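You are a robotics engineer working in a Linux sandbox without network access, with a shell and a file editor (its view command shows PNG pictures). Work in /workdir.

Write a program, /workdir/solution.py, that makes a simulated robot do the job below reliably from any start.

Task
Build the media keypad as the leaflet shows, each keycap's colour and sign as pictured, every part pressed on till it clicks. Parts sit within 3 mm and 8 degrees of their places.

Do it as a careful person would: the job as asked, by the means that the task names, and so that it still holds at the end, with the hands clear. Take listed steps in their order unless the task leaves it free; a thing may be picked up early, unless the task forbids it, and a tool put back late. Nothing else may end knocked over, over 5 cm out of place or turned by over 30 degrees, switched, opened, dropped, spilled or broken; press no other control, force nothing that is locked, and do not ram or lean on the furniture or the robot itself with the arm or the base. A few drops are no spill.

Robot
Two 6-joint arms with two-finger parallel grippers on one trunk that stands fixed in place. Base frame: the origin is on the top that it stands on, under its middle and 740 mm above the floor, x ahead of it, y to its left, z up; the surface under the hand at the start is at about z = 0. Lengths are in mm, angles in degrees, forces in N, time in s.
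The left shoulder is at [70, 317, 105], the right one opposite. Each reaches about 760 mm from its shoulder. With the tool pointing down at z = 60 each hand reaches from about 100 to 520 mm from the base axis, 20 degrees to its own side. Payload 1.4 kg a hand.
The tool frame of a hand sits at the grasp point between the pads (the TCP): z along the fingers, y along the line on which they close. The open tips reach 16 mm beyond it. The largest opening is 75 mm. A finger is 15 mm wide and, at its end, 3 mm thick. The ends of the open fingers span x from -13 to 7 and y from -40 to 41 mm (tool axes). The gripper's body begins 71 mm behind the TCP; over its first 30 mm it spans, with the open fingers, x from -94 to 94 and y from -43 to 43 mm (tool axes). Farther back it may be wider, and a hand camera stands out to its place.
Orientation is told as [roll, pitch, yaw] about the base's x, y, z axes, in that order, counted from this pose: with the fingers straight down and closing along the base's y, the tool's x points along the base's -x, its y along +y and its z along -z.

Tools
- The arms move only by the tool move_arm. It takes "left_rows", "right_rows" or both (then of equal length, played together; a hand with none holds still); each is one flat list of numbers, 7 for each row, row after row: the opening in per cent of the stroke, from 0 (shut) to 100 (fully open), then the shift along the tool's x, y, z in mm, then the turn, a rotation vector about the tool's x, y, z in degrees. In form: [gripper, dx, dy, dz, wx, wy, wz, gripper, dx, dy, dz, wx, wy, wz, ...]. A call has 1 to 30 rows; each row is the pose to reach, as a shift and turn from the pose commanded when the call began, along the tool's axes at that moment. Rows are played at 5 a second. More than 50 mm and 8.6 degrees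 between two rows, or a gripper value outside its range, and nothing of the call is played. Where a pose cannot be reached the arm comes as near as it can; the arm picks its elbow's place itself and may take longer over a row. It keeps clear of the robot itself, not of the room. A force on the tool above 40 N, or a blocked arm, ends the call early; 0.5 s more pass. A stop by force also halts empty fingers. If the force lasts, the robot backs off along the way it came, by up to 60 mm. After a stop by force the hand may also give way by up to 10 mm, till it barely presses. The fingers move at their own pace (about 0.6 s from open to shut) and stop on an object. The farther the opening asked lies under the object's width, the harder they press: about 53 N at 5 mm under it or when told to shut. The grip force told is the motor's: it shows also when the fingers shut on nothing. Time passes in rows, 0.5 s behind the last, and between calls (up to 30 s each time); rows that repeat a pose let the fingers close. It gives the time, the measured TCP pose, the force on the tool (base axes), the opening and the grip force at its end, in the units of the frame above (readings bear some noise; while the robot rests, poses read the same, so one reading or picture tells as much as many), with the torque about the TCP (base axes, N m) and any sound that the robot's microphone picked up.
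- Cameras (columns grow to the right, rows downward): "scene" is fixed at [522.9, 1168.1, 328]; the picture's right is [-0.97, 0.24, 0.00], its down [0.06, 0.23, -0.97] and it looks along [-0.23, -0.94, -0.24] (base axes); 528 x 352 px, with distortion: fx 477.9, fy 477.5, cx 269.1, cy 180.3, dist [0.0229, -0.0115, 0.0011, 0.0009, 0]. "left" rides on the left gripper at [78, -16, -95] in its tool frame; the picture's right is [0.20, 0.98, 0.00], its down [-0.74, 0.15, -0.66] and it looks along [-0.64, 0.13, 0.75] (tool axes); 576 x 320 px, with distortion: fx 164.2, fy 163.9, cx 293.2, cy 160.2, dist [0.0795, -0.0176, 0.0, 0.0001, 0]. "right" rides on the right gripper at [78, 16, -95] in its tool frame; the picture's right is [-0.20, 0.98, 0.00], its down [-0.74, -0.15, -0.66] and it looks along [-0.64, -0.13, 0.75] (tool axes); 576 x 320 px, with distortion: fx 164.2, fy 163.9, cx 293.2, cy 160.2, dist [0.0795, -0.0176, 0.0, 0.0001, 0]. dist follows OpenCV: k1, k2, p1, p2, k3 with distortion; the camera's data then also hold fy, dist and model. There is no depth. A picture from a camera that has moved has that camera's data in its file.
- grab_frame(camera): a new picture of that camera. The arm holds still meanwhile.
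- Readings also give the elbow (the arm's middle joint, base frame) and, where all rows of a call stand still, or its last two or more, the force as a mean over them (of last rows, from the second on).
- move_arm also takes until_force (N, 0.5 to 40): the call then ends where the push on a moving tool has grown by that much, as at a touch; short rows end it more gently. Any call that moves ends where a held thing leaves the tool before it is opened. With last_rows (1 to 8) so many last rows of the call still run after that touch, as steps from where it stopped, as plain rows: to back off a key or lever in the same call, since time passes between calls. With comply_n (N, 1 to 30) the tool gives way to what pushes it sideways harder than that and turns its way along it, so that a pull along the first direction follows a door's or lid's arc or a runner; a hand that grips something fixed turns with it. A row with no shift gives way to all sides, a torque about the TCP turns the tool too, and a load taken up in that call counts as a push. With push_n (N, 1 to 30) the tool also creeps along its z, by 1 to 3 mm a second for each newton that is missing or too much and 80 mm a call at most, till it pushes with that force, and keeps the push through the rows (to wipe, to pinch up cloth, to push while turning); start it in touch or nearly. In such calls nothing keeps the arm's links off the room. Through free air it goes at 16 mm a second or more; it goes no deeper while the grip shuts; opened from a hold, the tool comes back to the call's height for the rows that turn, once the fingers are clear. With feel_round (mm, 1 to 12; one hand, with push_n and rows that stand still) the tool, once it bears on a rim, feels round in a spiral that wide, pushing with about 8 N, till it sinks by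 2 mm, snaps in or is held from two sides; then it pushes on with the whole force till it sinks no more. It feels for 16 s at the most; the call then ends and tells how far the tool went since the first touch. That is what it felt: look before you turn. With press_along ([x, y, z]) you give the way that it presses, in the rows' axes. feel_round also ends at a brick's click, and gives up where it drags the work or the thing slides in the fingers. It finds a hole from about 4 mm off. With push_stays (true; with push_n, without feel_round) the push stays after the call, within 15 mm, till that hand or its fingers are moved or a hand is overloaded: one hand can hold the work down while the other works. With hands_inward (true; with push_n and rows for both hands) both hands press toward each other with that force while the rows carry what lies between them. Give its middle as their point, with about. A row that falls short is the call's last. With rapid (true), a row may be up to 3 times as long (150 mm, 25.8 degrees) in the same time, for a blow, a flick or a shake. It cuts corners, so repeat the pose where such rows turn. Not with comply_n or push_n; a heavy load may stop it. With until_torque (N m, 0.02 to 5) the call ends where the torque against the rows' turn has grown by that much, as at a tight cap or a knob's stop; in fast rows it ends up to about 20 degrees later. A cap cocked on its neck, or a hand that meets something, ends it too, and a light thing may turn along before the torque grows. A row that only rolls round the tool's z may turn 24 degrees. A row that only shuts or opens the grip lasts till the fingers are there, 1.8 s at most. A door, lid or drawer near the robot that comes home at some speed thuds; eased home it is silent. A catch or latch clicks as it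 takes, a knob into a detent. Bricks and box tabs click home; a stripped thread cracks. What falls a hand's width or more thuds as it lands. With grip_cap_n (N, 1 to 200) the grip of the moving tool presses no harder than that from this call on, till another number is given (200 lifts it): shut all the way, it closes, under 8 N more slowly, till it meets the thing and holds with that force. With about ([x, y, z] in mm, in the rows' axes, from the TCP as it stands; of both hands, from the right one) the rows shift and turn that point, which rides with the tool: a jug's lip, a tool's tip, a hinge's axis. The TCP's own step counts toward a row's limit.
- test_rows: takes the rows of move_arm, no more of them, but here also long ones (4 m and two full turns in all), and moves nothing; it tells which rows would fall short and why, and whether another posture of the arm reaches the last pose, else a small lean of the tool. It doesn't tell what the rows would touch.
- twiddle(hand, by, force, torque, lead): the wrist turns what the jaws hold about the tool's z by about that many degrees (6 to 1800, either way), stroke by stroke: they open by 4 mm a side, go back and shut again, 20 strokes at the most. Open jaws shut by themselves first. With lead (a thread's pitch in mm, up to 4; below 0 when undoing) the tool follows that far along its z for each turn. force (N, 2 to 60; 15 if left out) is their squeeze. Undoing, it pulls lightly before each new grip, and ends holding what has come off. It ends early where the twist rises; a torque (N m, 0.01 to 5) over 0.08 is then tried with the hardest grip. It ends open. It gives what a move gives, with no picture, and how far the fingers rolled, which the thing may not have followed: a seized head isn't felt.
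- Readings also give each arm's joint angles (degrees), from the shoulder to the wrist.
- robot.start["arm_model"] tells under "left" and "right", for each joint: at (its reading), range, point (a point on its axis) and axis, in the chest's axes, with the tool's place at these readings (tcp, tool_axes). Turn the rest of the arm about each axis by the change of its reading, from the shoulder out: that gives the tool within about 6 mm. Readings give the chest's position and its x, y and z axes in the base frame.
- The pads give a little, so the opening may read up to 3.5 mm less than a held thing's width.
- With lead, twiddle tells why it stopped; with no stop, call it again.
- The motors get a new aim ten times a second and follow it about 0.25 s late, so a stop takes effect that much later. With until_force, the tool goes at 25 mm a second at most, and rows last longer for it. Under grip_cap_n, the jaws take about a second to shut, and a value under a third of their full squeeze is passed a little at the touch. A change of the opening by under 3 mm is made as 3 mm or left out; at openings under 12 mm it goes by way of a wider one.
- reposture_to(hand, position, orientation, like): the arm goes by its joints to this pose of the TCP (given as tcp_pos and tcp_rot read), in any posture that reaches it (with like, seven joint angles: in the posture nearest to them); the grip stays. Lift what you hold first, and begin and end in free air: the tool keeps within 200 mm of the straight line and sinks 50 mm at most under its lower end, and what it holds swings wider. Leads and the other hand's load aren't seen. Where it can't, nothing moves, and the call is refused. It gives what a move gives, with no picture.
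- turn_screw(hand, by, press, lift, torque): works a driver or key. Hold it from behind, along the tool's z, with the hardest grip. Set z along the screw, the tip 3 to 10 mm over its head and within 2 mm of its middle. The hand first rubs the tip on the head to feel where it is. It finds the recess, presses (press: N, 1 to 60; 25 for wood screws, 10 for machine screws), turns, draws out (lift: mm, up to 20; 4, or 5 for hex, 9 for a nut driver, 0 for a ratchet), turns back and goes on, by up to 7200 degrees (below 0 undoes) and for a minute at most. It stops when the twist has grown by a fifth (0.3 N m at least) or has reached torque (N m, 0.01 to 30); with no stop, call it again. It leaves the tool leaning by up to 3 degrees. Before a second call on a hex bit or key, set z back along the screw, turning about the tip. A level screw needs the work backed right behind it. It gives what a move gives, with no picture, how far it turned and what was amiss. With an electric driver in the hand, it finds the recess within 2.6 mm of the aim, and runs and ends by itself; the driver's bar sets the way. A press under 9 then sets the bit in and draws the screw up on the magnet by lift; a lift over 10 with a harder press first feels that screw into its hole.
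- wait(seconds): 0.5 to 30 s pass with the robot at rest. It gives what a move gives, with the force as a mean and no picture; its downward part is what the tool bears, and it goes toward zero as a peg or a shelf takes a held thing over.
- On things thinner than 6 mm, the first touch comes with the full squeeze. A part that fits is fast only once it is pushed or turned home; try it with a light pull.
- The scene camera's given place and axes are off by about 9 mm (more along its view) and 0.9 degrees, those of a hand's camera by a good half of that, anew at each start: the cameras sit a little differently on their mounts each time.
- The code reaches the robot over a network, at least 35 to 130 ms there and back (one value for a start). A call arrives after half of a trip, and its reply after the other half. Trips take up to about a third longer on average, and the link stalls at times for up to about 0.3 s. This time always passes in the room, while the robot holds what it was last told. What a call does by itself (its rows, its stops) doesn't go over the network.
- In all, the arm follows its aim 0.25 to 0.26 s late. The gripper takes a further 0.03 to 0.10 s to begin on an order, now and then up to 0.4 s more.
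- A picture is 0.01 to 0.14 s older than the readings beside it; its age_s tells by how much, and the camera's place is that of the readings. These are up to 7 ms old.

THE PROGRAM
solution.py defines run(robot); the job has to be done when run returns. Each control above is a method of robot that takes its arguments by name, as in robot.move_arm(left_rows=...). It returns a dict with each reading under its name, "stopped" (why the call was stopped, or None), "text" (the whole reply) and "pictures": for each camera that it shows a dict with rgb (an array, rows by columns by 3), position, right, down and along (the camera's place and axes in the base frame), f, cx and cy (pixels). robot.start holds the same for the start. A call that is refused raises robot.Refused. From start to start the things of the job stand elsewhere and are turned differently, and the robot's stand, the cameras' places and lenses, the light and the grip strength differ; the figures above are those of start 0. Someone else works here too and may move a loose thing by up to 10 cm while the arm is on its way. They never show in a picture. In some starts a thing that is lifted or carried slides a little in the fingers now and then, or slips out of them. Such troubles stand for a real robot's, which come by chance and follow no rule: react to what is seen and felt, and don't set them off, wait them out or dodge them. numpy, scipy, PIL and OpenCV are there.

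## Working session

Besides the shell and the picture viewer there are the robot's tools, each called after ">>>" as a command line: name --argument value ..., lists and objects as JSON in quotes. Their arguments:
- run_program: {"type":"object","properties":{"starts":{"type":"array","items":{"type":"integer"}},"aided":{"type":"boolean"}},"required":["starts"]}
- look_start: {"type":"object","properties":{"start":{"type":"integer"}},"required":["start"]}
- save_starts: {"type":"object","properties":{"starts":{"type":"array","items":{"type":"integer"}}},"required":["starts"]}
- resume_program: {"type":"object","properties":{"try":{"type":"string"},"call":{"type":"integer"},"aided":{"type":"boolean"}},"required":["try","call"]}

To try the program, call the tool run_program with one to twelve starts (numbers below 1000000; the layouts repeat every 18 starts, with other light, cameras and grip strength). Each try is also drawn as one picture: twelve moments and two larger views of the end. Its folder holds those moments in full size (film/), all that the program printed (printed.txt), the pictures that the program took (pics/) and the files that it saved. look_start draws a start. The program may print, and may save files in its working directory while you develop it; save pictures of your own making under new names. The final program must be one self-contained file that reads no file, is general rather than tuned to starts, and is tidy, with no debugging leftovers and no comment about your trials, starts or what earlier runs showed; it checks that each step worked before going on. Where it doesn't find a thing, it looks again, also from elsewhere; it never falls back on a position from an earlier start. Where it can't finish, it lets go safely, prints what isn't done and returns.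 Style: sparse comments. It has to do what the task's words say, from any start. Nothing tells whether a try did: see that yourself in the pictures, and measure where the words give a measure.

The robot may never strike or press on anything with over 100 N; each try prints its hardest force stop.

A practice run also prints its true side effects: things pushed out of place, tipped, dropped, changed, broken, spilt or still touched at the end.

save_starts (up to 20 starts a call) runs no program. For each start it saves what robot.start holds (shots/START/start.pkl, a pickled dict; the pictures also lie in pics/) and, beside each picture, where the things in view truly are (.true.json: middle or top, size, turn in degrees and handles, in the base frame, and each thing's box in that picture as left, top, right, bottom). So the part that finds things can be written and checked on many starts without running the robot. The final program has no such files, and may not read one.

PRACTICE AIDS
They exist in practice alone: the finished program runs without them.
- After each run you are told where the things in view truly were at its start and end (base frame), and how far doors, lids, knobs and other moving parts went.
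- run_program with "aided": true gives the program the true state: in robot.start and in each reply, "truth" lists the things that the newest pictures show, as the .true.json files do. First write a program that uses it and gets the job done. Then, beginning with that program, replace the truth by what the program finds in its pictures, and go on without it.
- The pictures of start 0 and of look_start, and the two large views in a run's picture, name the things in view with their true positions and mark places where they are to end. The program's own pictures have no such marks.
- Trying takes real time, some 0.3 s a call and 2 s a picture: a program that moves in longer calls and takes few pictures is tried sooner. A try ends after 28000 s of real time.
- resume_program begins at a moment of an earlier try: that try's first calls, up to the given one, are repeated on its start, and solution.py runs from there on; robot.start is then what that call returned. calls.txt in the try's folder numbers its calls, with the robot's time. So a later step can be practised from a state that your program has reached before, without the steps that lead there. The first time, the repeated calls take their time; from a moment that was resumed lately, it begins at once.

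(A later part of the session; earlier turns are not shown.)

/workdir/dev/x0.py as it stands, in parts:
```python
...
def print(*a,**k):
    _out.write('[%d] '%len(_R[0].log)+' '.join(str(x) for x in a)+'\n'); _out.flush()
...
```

>>> run_program --starts '[355,374,375,376,377,378]' --aided false

```text
start 355: the program ran to its end; ended at 1085 s after 706 calls; force stops 0; side effects: none; picture: runs/073_start355/film.png
truly, at the start (base frame, mm): keypad case middle [292.0, 302.0, 14.0], turned -24.0 degrees; key switch middle [618.0, 446.0, 8.0], turned 127.0 degrees; key switch middle [517.0, 391.0, 8.0], turned 48.0 degrees; key switch middle [641.0, 473.0, 8.0], turned -106.0 degrees; key switch middle [471.0, 355.0, 8.0], turned -159.0 degrees; key switch middle [566.0, 557.0, 8.0], turned 73.0 degrees; key switch middle [509.0, 574.0, 8.0], turned -163.0 degrees; blue keycap middle [137.0, 195.0, 9.0], turned -136.0 degrees; green keycap middle [205.0, 194.0, 9.0], turned -136.0 degrees; purple keycap middle [103.0, 162.0, 9.0], turned -136.0 degrees; yellow keycap middle [136.0, 127.0, 9.0], turned -136.0 degrees; red keycap middle [172.0, 229.0, 9.0], turned -136.0 degrees; white keycap middle [171.0, 161.0, 9.0], turned -136.0 degrees; display module middle [420.0, 370.0, 6.0], turned -120.0 degrees; copper knob middle [84.0, 110.0, 12.0], turned -136.0 degrees; switch holder middle [495.0, 467.0, 6.0], turned -135.0 degrees
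truly, at the end (base frame, mm): keypad case middle [349.0, 284.0, 14.0], turned -22.0 degrees; key switch middle [335.0, 310.0, 19.0], turned -22.0 degrees; key switch middle [318.0, 318.0, 19.0], turned -112.0 degrees; key switch middle [353.0, 303.0, 19.0], turned 67.0 degrees; blue keycap middle [318.0, 318.0, 28.0], turned -23.0 degrees; green keycap middle [335.0, 310.0, 28.0], turned -22.0 degrees; purple keycap middle [353.0, 303.0, 28.0], turned -22.0 degrees; yellow keycap middle [303.0, 282.0, 28.0], turned -22.0 degrees; red keycap middle [321.0, 275.0, 28.0], turned -23.0 degrees; white keycap middle [339.0, 268.0, 28.0], turned -22.0 degrees; display module middle [392.0, 288.0, 20.0], turned -21.0 degrees; copper knob middle [377.0, 251.0, 25.0], turned -120.0 degrees; keypad leaflet middle [516.0, 120.0, 133.0], turned -130.0 degrees; switch holder middle [496.0, 468.0, 6.0], turned -135.0 degrees; keycap tray middle [136.0, 164.0, 5.0], turned -136.0 degrees; yellow polishing cloth middle [766.0, 380.0, 18.0], its own corners [[804.0, 313.0, 1.0], [874.0, 362.0, 7.0], [690.0, 423.0, 1.0], [671.0, 297.0, 1.0]], 29% lying open
The keypad is built.

start 374: the program ran to its end; ended at 1074 s after 698 calls; force stops 0; side effects: none; picture: runs/073_start374/film.png
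truly, at the start (base frame, mm): keypad case middle [341.0, 358.0, 14.0], turned -37.0 degrees; key switch middle [644.0, 429.0, 8.0], turned 112.0 degrees; key switch middle [605.0, 461.0, 8.0], turned 2.0 degrees; key switch middle [532.0, 470.0, 14.0], turned -135.0 degrees; key switch middle [461.0, 518.0, 8.0], turned 39.0 degrees; key switch middle [498.0, 561.0, 8.0], turned -95.0 degrees; key switch middle [511.0, 388.0, 8.0], turned 44.0 degrees; blue keycap middle [172.0, 225.0, 9.0], turned -132.0 degrees; green keycap middle [240.0, 228.0, 9.0], turned -132.0 degrees; purple keycap middle [140.0, 189.0, 9.0], turned -132.0 degrees; yellow keycap middle [176.0, 157.0, 9.0], turned -132.0 degrees; red keycap middle [205.0, 260.0, 9.0], turned -132.0 degrees; white keycap middle [208.0, 192.0, 9.0], turned -132.0 degrees; display module middle [568.0, 634.0, 6.0], turned 131.0 degrees; copper knob middle [124.0, 136.0, 12.0], turned -132.0 degrees; keycap tray middle [174.0, 191.0, 5.0], turned -132.0 degrees
truly, at the end (base frame, mm): keypad case middle [340.0, 358.0, 14.0], turned -38.0 degrees; key switch middle [325.0, 345.0, 19.0], turned 53.0 degrees; key switch middle [310.0, 357.0, 19.0], turned -38.0 degrees; key switch middle [349.0, 375.0, 19.0], turned 52.0 degrees; key switch middle [319.0, 399.0, 19.0], turned -129.0 degrees; key switch middle [295.0, 369.0, 19.0], turned -128.0 degrees; key switch middle [334.0, 387.0, 19.0], turned 52.0 degrees; blue keycap middle [319.0, 399.0, 28.0], turned -38.0 degrees; green keycap middle [334.0, 387.0, 28.0], turned -38.0 degrees; purple keycap middle [349.0, 375.0, 28.0], turned -38.0 degrees; yellow keycap middle [295.0, 369.0, 28.0], turned -38.0 degrees; red keycap middle [310.0, 357.0, 28.0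], turned -38.0 degrees; white keycap middle [325.0, 345.0, 28.0], turned -37.0 degrees; display module middle [383.0, 350.0, 19.0], turned -37.0 degrees; copper knob middle [358.0, 319.0, 25.0], turned -121.0 degrees; keycap tray middle [172.0, 196.0, 5.0], turned -131.0 degrees
The keypad is built.

start 375: the program ran to its end; ended at 995 s after 626 calls; force stops 0; side effects: none; picture: runs/073_start375/film.png
truly, at the start (base frame, mm): keypad case middle [375.0, 267.0, 14.0], turned -7.0 degrees; key switch middle [594.0, 443.0, 8.0], turned -104.0 degrees; key switch middle [577.0, 376.0, 8.0], turned 165.0 degrees; key switch middle [616.0, 497.0, 8.0], turned -16.0 degrees; key switch middle [528.0, 589.0, 8.0], turned 108.0 degrees; key switch middle [484.0, 370.0, 8.0], turned 33.0 degrees; key switch middle [443.0, 504.0, 8.0], turned 101.0 degrees; blue keycap middle [143.0, 173.0, 9.0], turned -130.0 degrees; green keycap middle [211.0, 179.0, 9.0], turned -130.0 degrees; purple keycap middle [113.0, 136.0, 9.0], turned -130.0 degrees; yellow keycap middle [150.0, 105.0, 9.0], turned -130.0 degrees; red keycap middle [174.0, 210.0, 9.0], turned -130.0 degrees; white keycap middle [180.0, 142.0, 9.0], turned -130.0 degrees; display module middle [373.0, 448.0, 6.0], turned -83.0 degrees; copper knob middle [99.0, 82.0, 12.0], turned -130.0 degrees; keypad leaflet middle [488.0, 28.0, 133.0], turned -132.0 degrees
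truly, at the end (base frame, mm): keypad case middle [375.0, 267.0, 14.0], turned -8.0 degrees; key switch middle [374.0, 287.0, 19.0], turned -98.0 degrees; key switch middle [336.0, 292.0, 19.0], turned 82.0 degrees; key switch middle [355.0, 289.0, 19.0], turned -8.0 degrees; blue keycap middle [336.0, 292.0, 28.0], turned -8.0 degrees; green keycap middle [355.0, 289.0, 28.0], turned -7.0 degrees; purple keycap middle [374.0, 287.0, 28.0], turned -7.0 degrees; yellow keycap middle [331.0, 254.0, 28.0], turned -8.0 degrees; red keycap middle [350.0, 251.0, 28.0], turned -8.0 degrees; white keycap middle [369.0, 249.0, 28.0], turned -9.0 degrees; display module middle [416.0, 282.0, 20.0], turned -7.0 degrees; copper knob middle [410.0, 242.0, 25.0], turned -98.0 degrees; keypad leaflet middle [488.0, 28.0, 133.0], turned -132.0 degrees; switch holder middle [495.0, 466.0, 6.0], turned -135.0 degrees; keycap tray middle [146.0, 140.0, 5.0], turned -129.0 degrees; yellow polishing cloth middle [766.0, 380.0, 18.0], its own corners [[804.0, 313.0, 1.0], [874.0, 362.0, 7.0], [690.0, 423.0, 1.0], [671.0, 297.0, 1.0]], 29% lying open
The keypad is built.

start 376: the program ran to its end; ended at 1015 s after 657 calls; force stops 0; side effects: none; picture: runs/073_start376/film.png
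truly, at the start (base frame, mm): keypad case middle [304.0, 298.0, 14.0], turned 39.0 degrees; key switch middle [595.0, 423.0, 8.0], turned -90.0 degrees; key switch middle [589.0, 593.0, 8.0], turned -112.0 degrees; key switch middle [559.0, 385.0, 8.0], turned 58.0 degrees; key switch middle [389.0, 412.0, 8.0], turned -88.0 degrees; key switch middle [417.0, 382.0, 8.0], turned 146.0 degrees; key switch middle [481.0, 356.0, 8.0], turned -151.0 degrees; blue keycap middle [149.0, 196.0, 9.0], turned -131.0 degrees; green keycap middle [217.0, 201.0, 9.0], turned -131.0 degrees; purple keycap middle [117.0, 160.0, 9.0], turned -131.0 degrees; yellow keycap middle [153.0, 129.0, 9.0], turned -131.0 degrees; red keycap middle [181.0, 232.0, 9.0], turned -131.0 degrees; white keycap middle [185.0, 165.0, 9.0], turned -131.0 degrees; display module middle [444.0, 416.0, 14.0], turned -135.0 degrees; copper knob middle [102.0, 107.0, 12.0], turned -131.0 degrees; switch holder middle [495.0, 467.0, 6.0], turned -135.0 degrees
truly, at the end (base frame, mm): keypad case middle [303.0, 298.0, 14.0], turned 39.0 degrees; key switch middle [297.0, 269.0, 19.0], turned -50.0 degrees; key switch middle [312.0, 281.0, 19.0], turned -140.0 degrees; key switch middle [283.0, 257.0, 19.0], turned 39.0 degrees; key switch middle [288.0, 310.0, 19.0], turned -50.0 degrees; blue keycap middle [259.0, 286.0, 28.0], turned 40.0 degrees; green keycap middle [273.0, 298.0, 28.0], turned 39.0 degrees; purple keycap middle [288.0, 310.0, 28.0], turned 39.0 degrees; yellow keycap middle [283.0, 257.0, 28.0], turned 39.0 degrees; red keycap middle [297.0, 269.0, 28.0], turned 40.0 degrees; white keycap middle [312.0, 281.0, 28.0], turned 39.0 degrees; display module middle [320.0, 338.0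, 19.0], turned 39.0 degrees; copper knob middle [345.0, 307.0, 25.0], turned -123.0 degrees; switch holder middle [496.0, 464.0, 6.0], turned -135.0 degrees; keycap tray middle [151.0, 163.0, 5.0], turned -131.0 degrees; keypad leaflet middle [479.0, -12.0, 133.0], turned -134.0 degrees
The keypad is built.

start 377: the program ran to its end; ended at 1163 s after 725 calls; force stops 0; side effects: none; picture: runs/073_start377/film.png
truly, at the start (base frame, mm): keypad case middle [367.0, 319.0, 14.0], turned -87.0 degrees; key switch middle [621.0, 452.0, 8.0], turned -111.0 degrees; key switch middle [673.0, 498.0, 8.0], turned 43.0 degrees; key switch middle [617.0, 497.0, 8.0], turned -39.0 degrees; key switch middle [544.0, 611.0, 8.0], turned 108.0 degrees; key switch middle [467.0, 531.0, 8.0], turned 169.0 degrees; key switch middle [533.0, 422.0, 9.0], turned 132.0 degrees; blue keycap middle [175.0, 209.0, 9.0], turned -133.0 degrees; green keycap middle [243.0, 211.0, 9.0], turned -133.0 degrees; purple keycap middle [143.0, 174.0, 9.0], turned -133.0 degrees; yellow keycap middle [178.0, 141.0, 9.0], turned -133.0 degrees; red keycap middle [208.0, 244.0, 9.0], turned -133.0 degrees; white keycap middle [211.0, 176.0, 9.0], turned -133.0 degrees; display module middle [449.0, 421.0, 9.0], turned -125.0 degrees; copper knob middle [126.0, 121.0, 12.0], turned -133.0 degrees; keycap tray middle [177.0, 175.0, 5.0], turned -133.0 degrees
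truly, at the end (base frame, mm): keypad case middle [368.0, 320.0, 14.0], turned -87.0 degrees; key switch middle [347.0, 361.0, 19.0], turned 3.0 degrees; key switch middle [349.0, 323.0, 19.0], turned -177.0 degrees; key switch middle [348.0, 342.0, 19.0], turned -177.0 degrees; key switch middle [386.0, 325.0, 19.0], turned 93.0 degrees; key switch middle [385.0, 363.0, 19.0], turned -88.0 degrees; key switch middle [386.0, 344.0, 19.0], turned -177.0 degrees; blue keycap middle [385.0, 363.0, 28.0], turned -88.0 degrees; green keycap middle [386.0, 344.0, 28.0], turned -87.0 degrees; purple keycap middle [386.0, 325.0, 28.0], turned -88.0 degrees; yellow keycap middle [347.0, 361.0, 28.0], turned -87.0 degrees; red keycap middle [348.0, 342.0, 28.0], turned -88.0 degrees; white keycap middle [349.0, 323.0, 28.0], turned -88.0 degrees; display module middle [390.0, 283.0, 19.0], turned -89.0 degrees; copper knob middle [350.0, 281.0, 25.0], turned -124.0 degrees; keycap tray middle [177.0, 175.0, 5.0], turned -133.0 degrees
The keypad is built.

start 378: the program ran to its end; ended at 1004 s after 665 calls; force stops 0; side effects: none; picture: runs/073_start378/film.png
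truly, at the start (base frame, mm): keypad case middle [353.0, 346.0, 14.0], turned -33.0 degrees; key switch middle [571.0, 353.0, 8.0], turned 78.0 degrees; key switch middle [542.0, 387.0, 8.0], turned 105.0 degrees; key switch middle [605.0, 435.0, 8.0], turned -139.0 degrees; key switch middle [525.0, 589.0, 8.0], turned 51.0 degrees; key switch middle [492.0, 561.0, 8.0], turned 102.0 degrees; key switch middle [478.0, 353.0, 8.0], turned -20.0 degrees; blue keycap middle [154.0, 168.0, 9.0], turned -128.0 degrees; green keycap middle [221.0, 176.0, 9.0], turned -128.0 degrees; purple keycap middle [124.0, 130.0, 9.0], turned -128.0 degrees; yellow keycap middle [162.0, 100.0, 9.0], turned -128.0 degrees; red keycap middle [183.0, 206.0, 9.0], turned -128.0 degrees; white keycap middle [192.0, 138.0, 9.0], turned -128.0 degrees; display module middle [374.0, 455.0, 10.0], turned 66.0 degrees; copper knob middle [112.0, 76.0, 12.0], turned -128.0 degrees; switch holder middle [495.0, 467.0, 6.0], turned -135.0 degrees
truly, at the end (base frame, mm): keypad case middle [353.0, 346.0, 14.0], turned -34.0 degrees; key switch middle [340.0, 332.0, 19.0], turned -34.0 degrees; key switch middle [345.0, 374.0, 19.0], turned 56.0 degrees; key switch middle [324.0, 343.0, 19.0], turned 56.0 degrees; key switch middle [308.0, 353.0, 19.0], turned -34.0 degrees; key switch middle [361.0, 364.0, 19.0], turned 56.0 degrees; key switch middle [329.0, 385.0, 19.0], turned -33.0 degrees; blue keycap middle [329.0, 385.0, 28.0], turned -33.0 degrees; green keycap middle [345.0, 374.0, 28.0], turned -34.0 degrees; purple keycap middle [361.0, 364.0, 28.0], turned -33.0 degrees; yellow keycap middle [308.0, 353.0, 28.0], turned -34.0 degrees; red keycap middle [324.0, 343.0, 28.0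], turned -34.0 degrees; white keycap middle [340.0, 332.0, 28.0], turned -34.0 degrees; display module middle [396.0, 342.0, 19.0], turned -33.0 degrees; copper knob middle [374.0, 308.0, 25.0], turned -39.0 degrees; switch holder middle [495.0, 466.0, 6.0], turned -135.0 degrees
The keypad is built.
```

>>> run_program --starts '[379,380,381,382,383,384,385]' --aided false

```text
start 379: the program ran to its end; ended at 1227 s after 760 calls; force stops 0; side effects: none; picture: runs/074_start379/film.png
truly, at the start (base frame, mm): keypad case middle [388.0, 297.0, 14.0], turned 105.0 degrees; key switch middle [597.0, 411.0, 8.0], turned 98.0 degrees; key switch middle [552.0, 433.0, 8.0], turned -30.0 degrees; key switch middle [582.0, 460.0, 8.0], turned 105.0 degrees; key switch middle [558.0, 572.0, 14.0], turned -144.0 degrees; key switch middle [501.0, 374.0, 8.0], turned -177.0 degrees; key switch middle [480.0, 515.0, 14.0], turned -144.0 degrees; blue keycap middle [192.0, 200.0, 9.0], turned -119.0 degrees; green keycap middle [257.0, 219.0, 9.0], turned -119.0 degrees; purple keycap middle [169.0, 158.0, 9.0], turned -119.0 degrees; yellow keycap middle [211.0, 135.0, 9.0], turned -119.0 degrees; red keycap middle [215.0, 242.0, 9.0], turned -119.0 degrees; white keycap middle [234.0, 177.0, 9.0], turned -119.0 degrees; display module middle [406.0, 448.0, 10.0], turned 93.0 degrees; copper knob middle [166.0, 102.0, 12.0], turned -119.0 degrees; switch holder middle [512.0, 509.0, 6.0], turned -144.0 degrees
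truly, at the end (base frame, mm): keypad case middle [388.0, 297.0, 14.0], turned 105.0 degrees; key switch middle [417.0, 261.0, 19.0], turned 14.0 degrees; key switch middle [371.0, 289.0, 19.0], turned 14.0 degrees; key switch middle [413.0, 280.0, 19.0], turned 105.0 degrees; key switch middle [408.0, 298.0, 19.0], turned 15.0 degrees; blue keycap middle [381.0, 252.0, 28.0], turned 104.0 degrees; green keycap middle [376.0, 270.0, 28.0], turned 104.0 degrees; purple keycap middle [371.0, 289.0, 28.0], turned 105.0 degrees; yellow keycap middle [417.0, 261.0, 28.0], turned 104.0 degrees; red keycap middle [413.0, 280.0, 28.0], turned 104.0 degrees; white keycap middle [408.0, 298.0, 28.0], turned 104.0 degrees; display module middle [360.0, 329.0, 19.0], turned 104.0 degrees; copper knob middle [398.0, 339.0, 25.0], turned -115.0 degrees; switch holder middle [516.0, 511.0, 6.0], turned -144.0 degrees; keypad leaflet middle [527.0, 92.0, 133.0], turned -121.0 degrees; keycap tray middle [202.0, 167.0, 5.0], turned -119.0 degrees
The keypad is built.

start 380: the program ran to its end; ended at 1080 s after 661 calls; force stops 0; side effects: none; picture: runs/074_start380/film.png
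truly, at the start (base frame, mm): keypad case middle [306.0, 279.0, 14.0], turned -62.0 degrees; key switch middle [593.0, 529.0, 10.0], turned 90.0 degrees; key switch middle [552.0, 367.0, 8.0], turned -100.0 degrees; key switch middle [646.0, 482.0, 8.0], turned 175.0 degrees; key switch middle [522.0, 588.0, 8.0], turned -16.0 degrees; key switch middle [466.0, 549.0, 8.0], turned -47.0 degrees; key switch middle [377.0, 445.0, 8.0], turned 166.0 degrees; blue keycap middle [160.0, 180.0, 9.0], turned -139.0 degrees; green keycap middle [228.0, 176.0, 9.0], turned -139.0 degrees; purple keycap middle [124.0, 149.0, 9.0], turned -139.0 degrees; yellow keycap middle [155.0, 113.0, 9.0], turned -139.0 degrees; red keycap middle [196.0, 212.0, 9.0], turned -139.0 degrees; white keycap middle [191.0, 144.0, 9.0], turned -139.0 degrees; display module middle [425.0, 495.0, 6.0], turned 136.0 degrees; copper knob middle [102.0, 98.0, 12.0], turned -139.0 degrees; switch holder middle [495.0, 467.0, 6.0], turned -135.0 degrees
truly, at the end (base frame, mm): keypad case middle [306.0, 279.0, 14.0], turned -62.0 degrees; key switch middle [278.0, 291.0, 19.0], turned 28.0 degrees; key switch middle [321.0, 291.0, 19.0], turned 118.0 degrees; key switch middle [287.0, 274.0, 19.0], turned 28.0 degrees; key switch middle [269.0, 307.0, 19.0], turned -62.0 degrees; key switch middle [312.0, 308.0, 19.0], turned 28.0 degrees; key switch middle [303.0, 325.0, 19.0], turned 28.0 degrees; blue keycap middle [303.0, 325.0, 28.0], turned -62.0 degrees; green keycap middle [312.0, 308.0, 28.0], turned -62.0 degrees; purple keycap middle [321.0, 291.0, 28.0], turned -63.0 degrees; yellow keycap middle [269.0, 307.0, 28.0], turned -62.0 degrees; red keycap middle [278.0, 291.0, 28.0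], turned -63.0 degrees; white keycap middle [287.0, 274.0, 28.0], turned -64.0 degrees; display module middle [341.0, 255.0, 20.0], turned -61.0 degrees; copper knob middle [306.0, 236.0, 25.0], turned -145.0 degrees; keypad leaflet middle [458.0, 100.0, 133.0], turned -126.0 degrees
The keypad is built.

start 381: the program ran to its end; ended at 1185 s after 768 calls; force stops 0; side effects: none; picture: runs/074_start381/film.png
truly, at the start (base frame, mm): keypad case middle [367.0, 286.0, 14.0], turned 161.0 degrees; key switch middle [589.0, 421.0, 8.0], turned 160.0 degrees; key switch middle [645.0, 431.0, 8.0], turned 26.0 degrees; key switch middle [604.0, 486.0, 8.0], turned 38.0 degrees; key switch middle [411.0, 482.0, 8.0], turned 132.0 degrees; key switch middle [458.0, 525.0, 8.0], turned 112.0 degrees; key switch middle [462.0, 468.0, 14.0], turned -135.0 degrees; blue keycap middle [126.0, 191.0, 9.0], turned -130.0 degrees; green keycap middle [193.0, 198.0, 9.0], turned -130.0 degrees; purple keycap middle [95.0, 154.0, 9.0], turned -130.0 degrees; yellow keycap middle [132.0, 124.0, 9.0], turned -130.0 degrees; red keycap middle [156.0, 228.0, 9.0], turned -130.0 degrees; white keycap middle [163.0, 161.0, 9.0], turned -130.0 degrees; display module middle [533.0, 529.0, 14.0], turned 32.0 degrees; copper knob middle [82.0, 100.0, 12.0], turned -130.0 degrees; switch holder middle [495.0, 467.0, 6.0], turned -135.0 degrees
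truly, at the end (base frame, mm): keypad case middle [368.0, 286.0, 14.0], turned 161.0 degrees; key switch middle [366.0, 266.0, 19.0], turned -19.0 degrees; blue keycap middle [402.0, 254.0, 28.0], turned 161.0 degrees; green keycap middle [384.0, 260.0, 28.0], turned 161.0 degrees; purple keycap middle [366.0, 266.0, 28.0], turned 162.0 degrees; white keycap middle [378.0, 302.0, 28.0], turned 163.0 degrees; display module middle [326.0, 279.0, 20.0], turned 161.0 degrees; copper knob middle [339.0, 317.0, 25.0], turned -57.0 degrees; keypad leaflet middle [488.0, 116.0, 133.0], turned -136.0 degrees; switch holder middle [501.0, 472.0, 6.0], turned -135.0 degrees; keycap tray middle [126.0, 161.0, 5.0], turned -128.0 degrees; yellow polishing cloth middle [766.0, 380.0, 18.0], its own corners [[804.0, 313.0, 1.0], [874.0, 362.0, 7.0], [690.0, 423.0, 1.0], [671.0, 297.0, 1.0]], 29% lying open
The keypad is built.

start 382: the program ran to its end; ended at 1150 s after 724 calls; force stops 0; side effects: none; picture: runs/074_start382/film.png
truly, at the start (base frame, mm): keypad case middle [433.0, 318.0, 14.0], turned -57.0 degrees; key switch middle [658.0, 478.0, 8.0], turned -139.0 degrees; key switch middle [640.0, 510.0, 8.0], turned -58.0 degrees; key switch middle [609.0, 444.0, 8.0], turned -111.0 degrees; key switch middle [564.0, 588.0, 14.0], turned -134.0 degrees; key switch middle [482.0, 390.0, 8.0], turned 12.0 degrees; key switch middle [548.0, 425.0, 8.0], turned -75.0 degrees; blue keycap middle [211.0, 234.0, 9.0], turned -129.0 degrees; green keycap middle [278.0, 241.0, 9.0], turned -129.0 degrees; purple keycap middle [181.0, 197.0, 9.0], turned -129.0 degrees; yellow keycap middle [218.0, 166.0, 9.0], turned -129.0 degrees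; red keycap middle [241.0, 271.0, 9.0], turned -129.0 degrees; white keycap middle [248.0, 203.0, 9.0], turned -129.0 degrees; display module middle [429.0, 501.0, 10.0], turned -72.0 degrees; copper knob middle [167.0, 143.0, 12.0], turned -129.0 degrees; keycap tray middle [214.0, 200.0, 5.0], turned -129.0 degrees
truly, at the end (base frame, mm): keypad case middle [434.0, 319.0, 14.0], turned -57.0 degrees; key switch middle [416.0, 312.0, 19.0], turned 122.0 degrees; key switch middle [406.0, 328.0, 19.0], turned -148.0 degrees; key switch middle [448.0, 333.0, 19.0], turned 123.0 degrees; key switch middle [395.0, 344.0, 19.0], turned 123.0 degrees; key switch middle [427.0, 365.0, 19.0], turned 33.0 degrees; key switch middle [438.0, 349.0, 19.0], turned -57.0 degrees; blue keycap middle [427.0, 365.0, 28.0], turned -57.0 degrees; green keycap middle [438.0, 349.0, 28.0], turned -57.0 degrees; purple keycap middle [448.0, 333.0, 28.0], turned -57.0 degrees; yellow keycap middle [395.0, 344.0, 28.0], turned -58.0 degrees; red keycap middle [406.0, 328.0, 28.0], turned -56.0 degrees; white keycap middle [416.0, 312.0, 28.0], turned -57.0 degrees; display module middle [471.0, 298.0, 19.0], turned -58.0 degrees; copper knob middle [438.0, 276.0, 25.0], turned -122.0 degrees; keypad leaflet middle [552.0, 135.0, 133.0], turned -137.0 degrees
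The keypad is built.

start 383: the program ran to its end; ended at 923 s after 592 calls; force stops 0; side effects: none; picture: runs/074_start383/film.png
truly, at the start (base frame, mm): keypad case middle [298.0, 308.0, 14.0], turned 125.0 degrees; key switch middle [593.0, 388.0, 8.0], turned -156.0 degrees; key switch middle [541.0, 404.0, 8.0], turned 54.0 degrees; key switch middle [607.0, 448.0, 8.0], turned -172.0 degrees; key switch middle [547.0, 574.0, 14.0], turned -123.0 degrees; key switch middle [432.0, 497.0, 8.0], turned 142.0 degrees; key switch middle [480.0, 537.0, 8.0], turned -132.0 degrees; blue keycap middle [160.0, 191.0, 9.0], turned -130.0 degrees; green keycap middle [228.0, 197.0, 9.0], turned -130.0 degrees; purple keycap middle [129.0, 155.0, 9.0], turned -130.0 degrees; yellow keycap middle [165.0, 124.0, 9.0], turned -130.0 degrees; red keycap middle [191.0, 228.0, 9.0], turned -130.0 degrees; white keycap middle [197.0, 160.0, 9.0], turned -130.0 degrees; display module middle [430.0, 373.0, 6.0], turned 166.0 degrees; copper knob middle [115.0, 101.0, 12.0], turned -130.0 degrees; keypad leaflet middle [490.0, 58.0, 133.0], turned -124.0 degrees
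truly, at the end (base frame, mm): keypad case middle [298.0, 308.0, 14.0], turned 125.0 degrees; key switch middle [337.0, 284.0, 19.0], turned 126.0 degrees; key switch middle [285.0, 294.0, 19.0], turned 35.0 degrees; key switch middle [327.0, 300.0, 19.0], turned 125.0 degrees; key switch middle [316.0, 316.0, 19.0], turned 35.0 degrees; key switch middle [306.0, 263.0, 19.0], turned 35.0 degrees; key switch middle [295.0, 278.0, 19.0], turned 34.0 degrees; blue keycap middle [306.0, 263.0, 28.0], turned 125.0 degrees; green keycap middle [295.0, 278.0, 28.0], turned 124.0 degrees; purple keycap middle [285.0, 294.0, 28.0], turned 123.0 degrees; yellow keycap middle [337.0, 284.0, 28.0], turned 124.0 degrees; red keycap middle [327.0, 300.0, 28.0], turned 124.0 degrees; white keycap middle [316.0, 316.0, 28.0], turned 125.0 degrees; display module middle [260.0, 328.0, 20.0], turned 124.0 degrees; copper knob middle [293.0, 351.0, 25.0], turned -102.0 degrees; keycap tray middle [162.0, 158.0, 5.0], turned -131.0 degrees
switch 5: it slipped out; trying again
white keycap: it is not where it was; trying again
The keypad is built.

start 384: the program ran to its end; ended at 961 s after 590 calls; force stops 0; side effects: none; picture: runs/074_start384/film.png
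truly, at the start (base frame, mm): keypad case middle [329.0, 291.0, 14.0], turned 2.0 degrees; key switch middle [567.0, 394.0, 8.0], turned 135.0 degrees; key switch middle [612.0, 485.0, 8.0], turned -89.0 degrees; key switch middle [557.0, 431.0, 8.0], turned -12.0 degrees; key switch middle [394.0, 401.0, 8.0], turned -92.0 degrees; key switch middle [445.0, 515.0, 8.0], turned -132.0 degrees; key switch middle [462.0, 468.0, 14.0], turned -135.0 degrees; blue keycap middle [153.0, 188.0, 9.0], turned -145.0 degrees; green keycap middle [220.0, 176.0, 9.0], turned -145.0 degrees; purple keycap middle [114.0, 160.0, 9.0], turned -145.0 degrees; yellow keycap middle [141.0, 121.0, 9.0], turned -145.0 degrees; red keycap middle [192.0, 216.0, 9.0], turned -145.0 degrees; white keycap middle [181.0, 149.0, 9.0], turned -145.0 degrees; display module middle [510.0, 589.0, 10.0], turned 55.0 degrees; copper knob middle [87.0, 112.0, 12.0], turned -145.0 degrees; keypad leaflet middle [458.0, 34.0, 133.0], turned -142.0 degrees
truly, at the end (base frame, mm): keypad case middle [329.0, 291.0, 14.0], turned 2.0 degrees; blue keycap middle [286.0, 308.0, 28.0], turned 2.0 degrees; green keycap middle [305.0, 309.0, 28.0], turned 2.0 degrees; purple keycap middle [324.0, 310.0, 28.0], turned 2.0 degrees; yellow keycap middle [287.0, 270.0, 28.0], turned 2.0 degrees; red keycap middle [306.0, 271.0, 28.0], turned 2.0 degrees; white keycap middle [325.0, 272.0, 28.0], turned 2.0 degrees; display module middle [366.0, 312.0, 19.0], turned 2.0 degrees; copper knob middle [367.0, 272.0, 25.0], turned -120.0 degrees; keypad leaflet middle [458.0, 34.0, 133.0], turned -142.0 degrees; switch holder middle [496.0, 468.0, 6.0], turned -135.0 degrees; keycap tray middle [147.0, 157.0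, 5.0], turned -144.0 degrees; yellow polishing cloth middle [766.0, 380.0, 18.0], its own corners [[804.0, 313.0, 1.0], [874.0, 362.0, 7.0], [690.0, 423.0, 1.0], [671.0, 297.0, 1.0]], 29% lying open
The keypad is built.

start 385: the program ran to its end; ended at 1139 s after 690 calls; force stops 0; side effects: none; picture: runs/074_start385/film.png
truly, at the start (base frame, mm): keypad case middle [315.0, 311.0, 14.0], turned 165.0 degrees; key switch middle [569.0, 380.0, 8.0], turned 13.0 degrees; key switch middle [524.0, 406.0, 8.0], turned -82.0 degrees; key switch middle [589.0, 439.0, 8.0], turned 79.0 degrees; key switch middle [530.0, 536.0, 14.0], turned -135.0 degrees; key switch middle [558.0, 572.0, 8.0], turned 30.0 degrees; key switch middle [516.0, 594.0, 8.0], turned 93.0 degrees; blue keycap middle [175.0, 174.0, 9.0], turned -147.0 degrees; green keycap middle [241.0, 159.0, 9.0], turned -147.0 degrees; purple keycap middle [135.0, 147.0, 9.0], turned -147.0 degrees; yellow keycap middle [161.0, 107.0, 9.0], turned -147.0 degrees; red keycap middle [215.0, 200.0, 9.0], turned -147.0 degrees; white keycap middle [201.0, 133.0, 9.0], turned -147.0 degrees; display module middle [381.0, 437.0, 10.0], turned 178.0 degrees; copper knob middle [106.0, 100.0, 12.0], turned -147.0 degrees; switch holder middle [495.0, 467.0, 6.0], turned -135.0 degrees
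truly, at the end (base frame, mm): keypad case middle [316.0, 312.0, 14.0], turned 165.0 degrees; key switch middle [324.0, 329.0, 19.0], turned -15.0 degrees; key switch middle [342.0, 324.0, 19.0], turned -15.0 degrees; key switch middle [361.0, 320.0, 19.0], turned 166.0 degrees; key switch middle [315.0, 292.0, 19.0], turned -105.0 degrees; blue keycap middle [351.0, 283.0, 28.0], turned 165.0 degrees; green keycap middle [333.0, 288.0, 28.0], turned 165.0 degrees; purple keycap middle [315.0, 292.0, 28.0], turned 165.0 degrees; yellow keycap middle [361.0, 320.0, 28.0], turned 165.0 degrees; red keycap middle [342.0, 324.0, 28.0], turned 165.0 degrees; white keycap middle [324.0, 329.0, 28.0], turned 166.0 degrees; display module middle [274.0, 302.0, 20.0], turned 164.0 degrees; copper knob middle [284.0, 341.0, 25.0], turned -140.0 degrees; keycap tray middle [168.0, 140.0, 5.0], turned -147.0 degrees; switch holder middle [494.0, 466.0, 6.0], turned -135.0 degrees; keypad leaflet middle [469.0, 94.0, 133.0], turned -149.0 degrees
The keypad is built.
```

View /workdir/runs/074_start381/film.png

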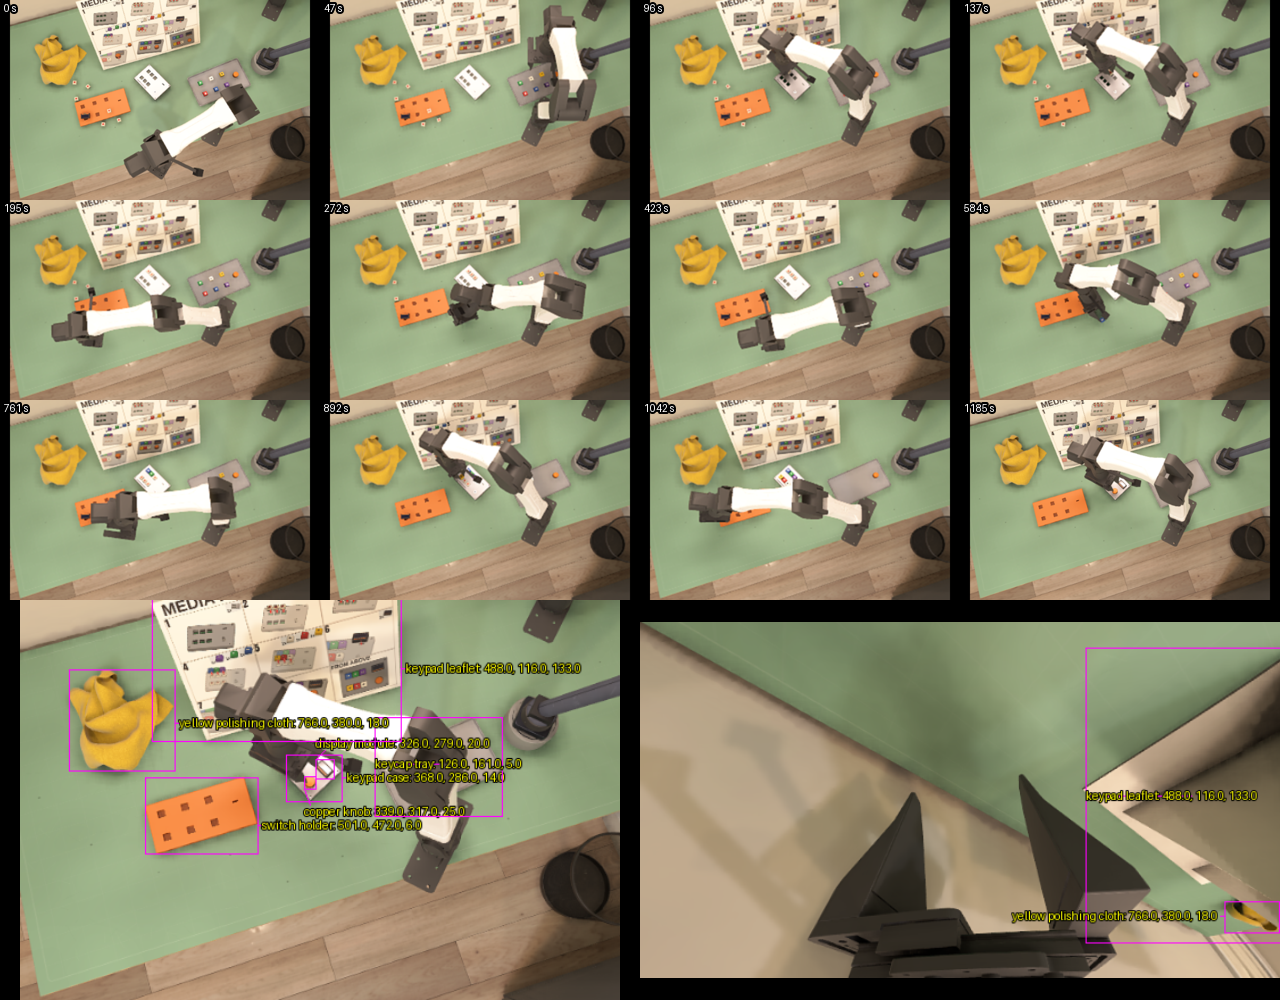

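```bash
cd /workdir && ls runs/074_start381 runs/074_start381/film && ls runs/074_start381/pics | tail -12 && tail -25 runs/074_start381/calls.txt | cut -c1-220
```

```text
runs/074_start381:
calls.txt
film
film.png
pics
printed.txt
solution.py

runs/074_start381/film:
00_0s.png
01_47s.png
02_96s.png
03_137s.png
04_195s.png
05_272s.png
06_423s.png
07_584s.png
08_761s.png
09_892s.png
10_1042s.png
11_1185s.png
770_left.json
770_left.png
780_left.json
780_left.png
795_left.json
795_left.png
805_left.json
805_left.png
808_left.json
808_left.png
814_left.json
814_left.png
744 1155.3 s move_arm
745 1156.5 s move_arm
746 1157.2 s move_arm
747 1158.8 s move_arm
748 1158.8 s grab_frame
749 1160.5 s move_arm
750 1164.2 s move_arm
751 1164.2 s grab_frame
752 1166.5 s move_arm
753 1167.3 s move_arm
754 1168.9 s move_arm
755 1170.9 s move_arm
756 1172.0 s move_arm
757 1172.1 s grab_frame
758 1173.1 s move_arm
759 1173.9 s move_arm
760 1174.6 s move_arm
761 1176.8 s move_arm
762 1177.9 s move_arm
763 1179.9 s move_arm
764 1181.0 s move_arm
765 1182.2 s move_arm
766 1183.3 s move_arm
767 1184.5 s move_arm
768 1185.4 s move_arm
```

```bash
cd /workdir && python - <<'E'
import cv2,numpy as np,glob
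fs=sorted(glob.glob('runs/074_start381/pics/*_left.png'),key=lambda f:int(f.split('/')[-1].split('_')[0]))[-6:]
print(fs)
ims=[cv2.resize(cv2.imread(f)[40:260,170:430],None,fx=2,fy=2,interpolation=cv2.INTER_CUBIC)[::-1,::-1] for f in fs]
cv2.imwrite('dev/v.png',np.vstack([np.hstack(ims[:3]),np.hstack(ims[3:])]))
E
cat src/z_run.py; grep -n "def work\|def run\|def build\|def finish\|def retire" -A32 src/j_job.py | tail -80
```

```text
['runs/074_start381/pics/770_left.png', 'runs/074_start381/pics/780_left.png', 'runs/074_start381/pics/795_left.png', 'runs/074_start381/pics/805_left.png', 'runs/074_start381/pics/808_left.png', 'runs/074_start381/pics/814_left.png']
def run(robot):
    Job(robot).work()
438:    def work(self):
439-        try:
440-            self.survey.begin()
441-            for site in SITES:
442-                self.mount(site)
443-        except (Stuck, *self.faults) as stuck:
444-            print(f"Stopped: {stuck}.")
445-        self.withdraw()
446-        missing = [site.name for site in SITES if site not in self.survey.seated]
447-        print("Not fitted: " + ", ".join(missing) if missing else "The keypad is built.")
448-
449-
```

View /workdir/dev/v.png

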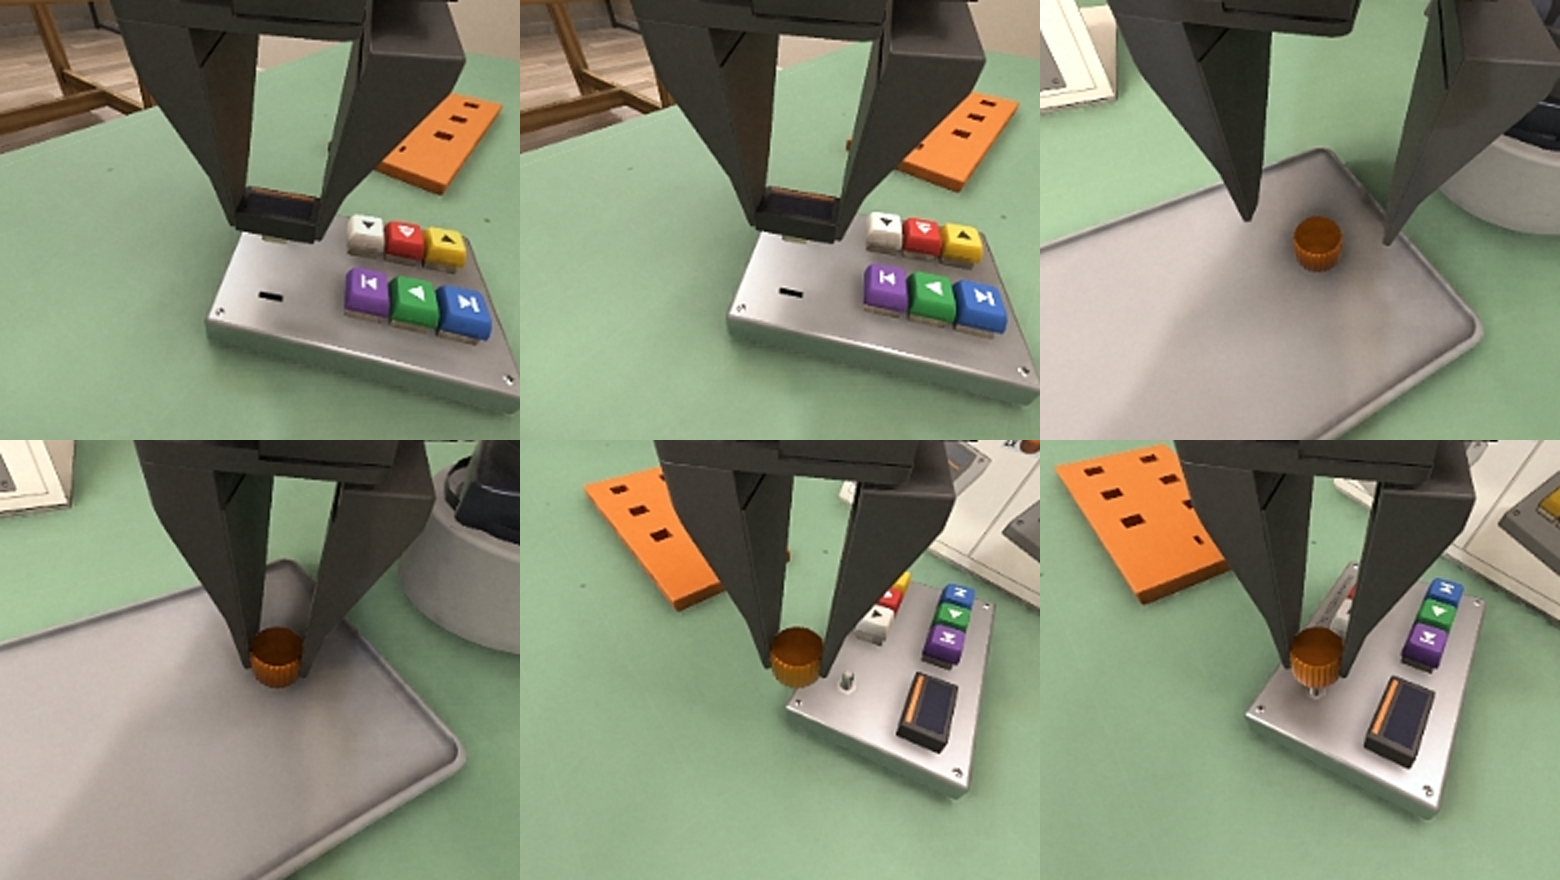

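```bash
cd /workdir && cmp solution.py dev/final_073.py && cmp solution.py runs/074_start385/solution.py && python -m py_compile solution.py && wc -l solution.py && head -22 solution.py && echo ---- && grep -nE "open\(|imwrite|imread|pickle|truth|np\.(load|save)|TODO|debug" solution.py; echo ---- ; grep -n "#" solution.py | head -20; grep -n "print(" solution.py; grep -n "def withdraw" -A22 solution.py; for s in 374 375 376 377 378; do echo $s; cat runs/073_start$s/printed.txt; done; for s in 379 380 381 382 383 384 385; do echo $s; cat runs/074_start$s/printed.txt; done
```

```text
2287 solution.py
"""Builds the media keypad with the left arm.

The things are found by matching drawn models with the pictures. The case and the holder serve to gauge the arm.
Each part is then picked, laid down for a better grasp if need be, and pressed into its place till it clicks.
Lengths are in mm, angles in degrees; poses are 4 x 4 matrices in the base frame.
"""
import copy
import heapq
import itertools
import math

import cv2
import numpy as np
from scipy.spatial.transform import Rotation

X, Y, Z = np.eye(3)


def turn(vector):
    """Rotation matrix of a rotation vector in degrees."""
    return cv2.Rodrigues(np.radians(np.asarray(vector, float)))[0]

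----
----
559:        # In glaring light, orange loses the red that the camera cannot record.
932:            self.stay(2)  # A nearly straight arm is slow to come to rest.
950:        # The pads meet things a little beyond the fingers' visible ends.
966:        # The hand's shadow lies unevenly on a held keycap, so its faces take their colours from the picture.
2015:        # The full squeeze can shoot a switch out of the fingertips by its tapered top.
2254:                        print(f"{site.name}: pressed home, but no click was heard")
2260:                print(f"{site.name}: {mishap}; trying again")
2280:            print(f"Stopped: {stuck}.")
2283:        print("Not fitted: " + ", ".join(missing) if missing else "The keypad is built.")
2264:    def withdraw(self):
2265-        """Puts down what is held and leaves the hand clear."""
2266-        try:
2267-            if self.survey.held:
2268-                self.set_down(SITES[len(self.survey.seated)])
2269-        except (Stuck, *self.faults):
2270-            self.let_go(10)
2271-        self.room.lift()
2272-        self.hand.go([raised(self.hand.pose, 40)])
2273-
2274-    def work(self):
2275-        try:
2276-            self.survey.begin()
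2277-            for site in SITES:
2278-                self.mount(site)
2279-        except (Stuck, *self.faults) as stuck:
2280-            print(f"Stopped: {stuck}.")
2281-        self.withdraw()
2282-        missing = [site.name for site in SITES if site not in self.survey.seated]
2283-        print("Not fitted: " + ", ".join(missing) if missing else "The keypad is built.")
2284-
2285-
2286-def run(robot):
374
The keypad is built.
375
The keypad is built.
376
The keypad is built.
377
The keypad is built.
378
The keypad is built.
379
The keypad is built.
380
The keypad is built.
381
The keypad is built.
382
The keypad is built.
383
switch 5: it slipped out; trying again
white keycap: it is not where it was; trying again
The keypad is built.
384
The keypad is built.
385
The keypad is built.
```

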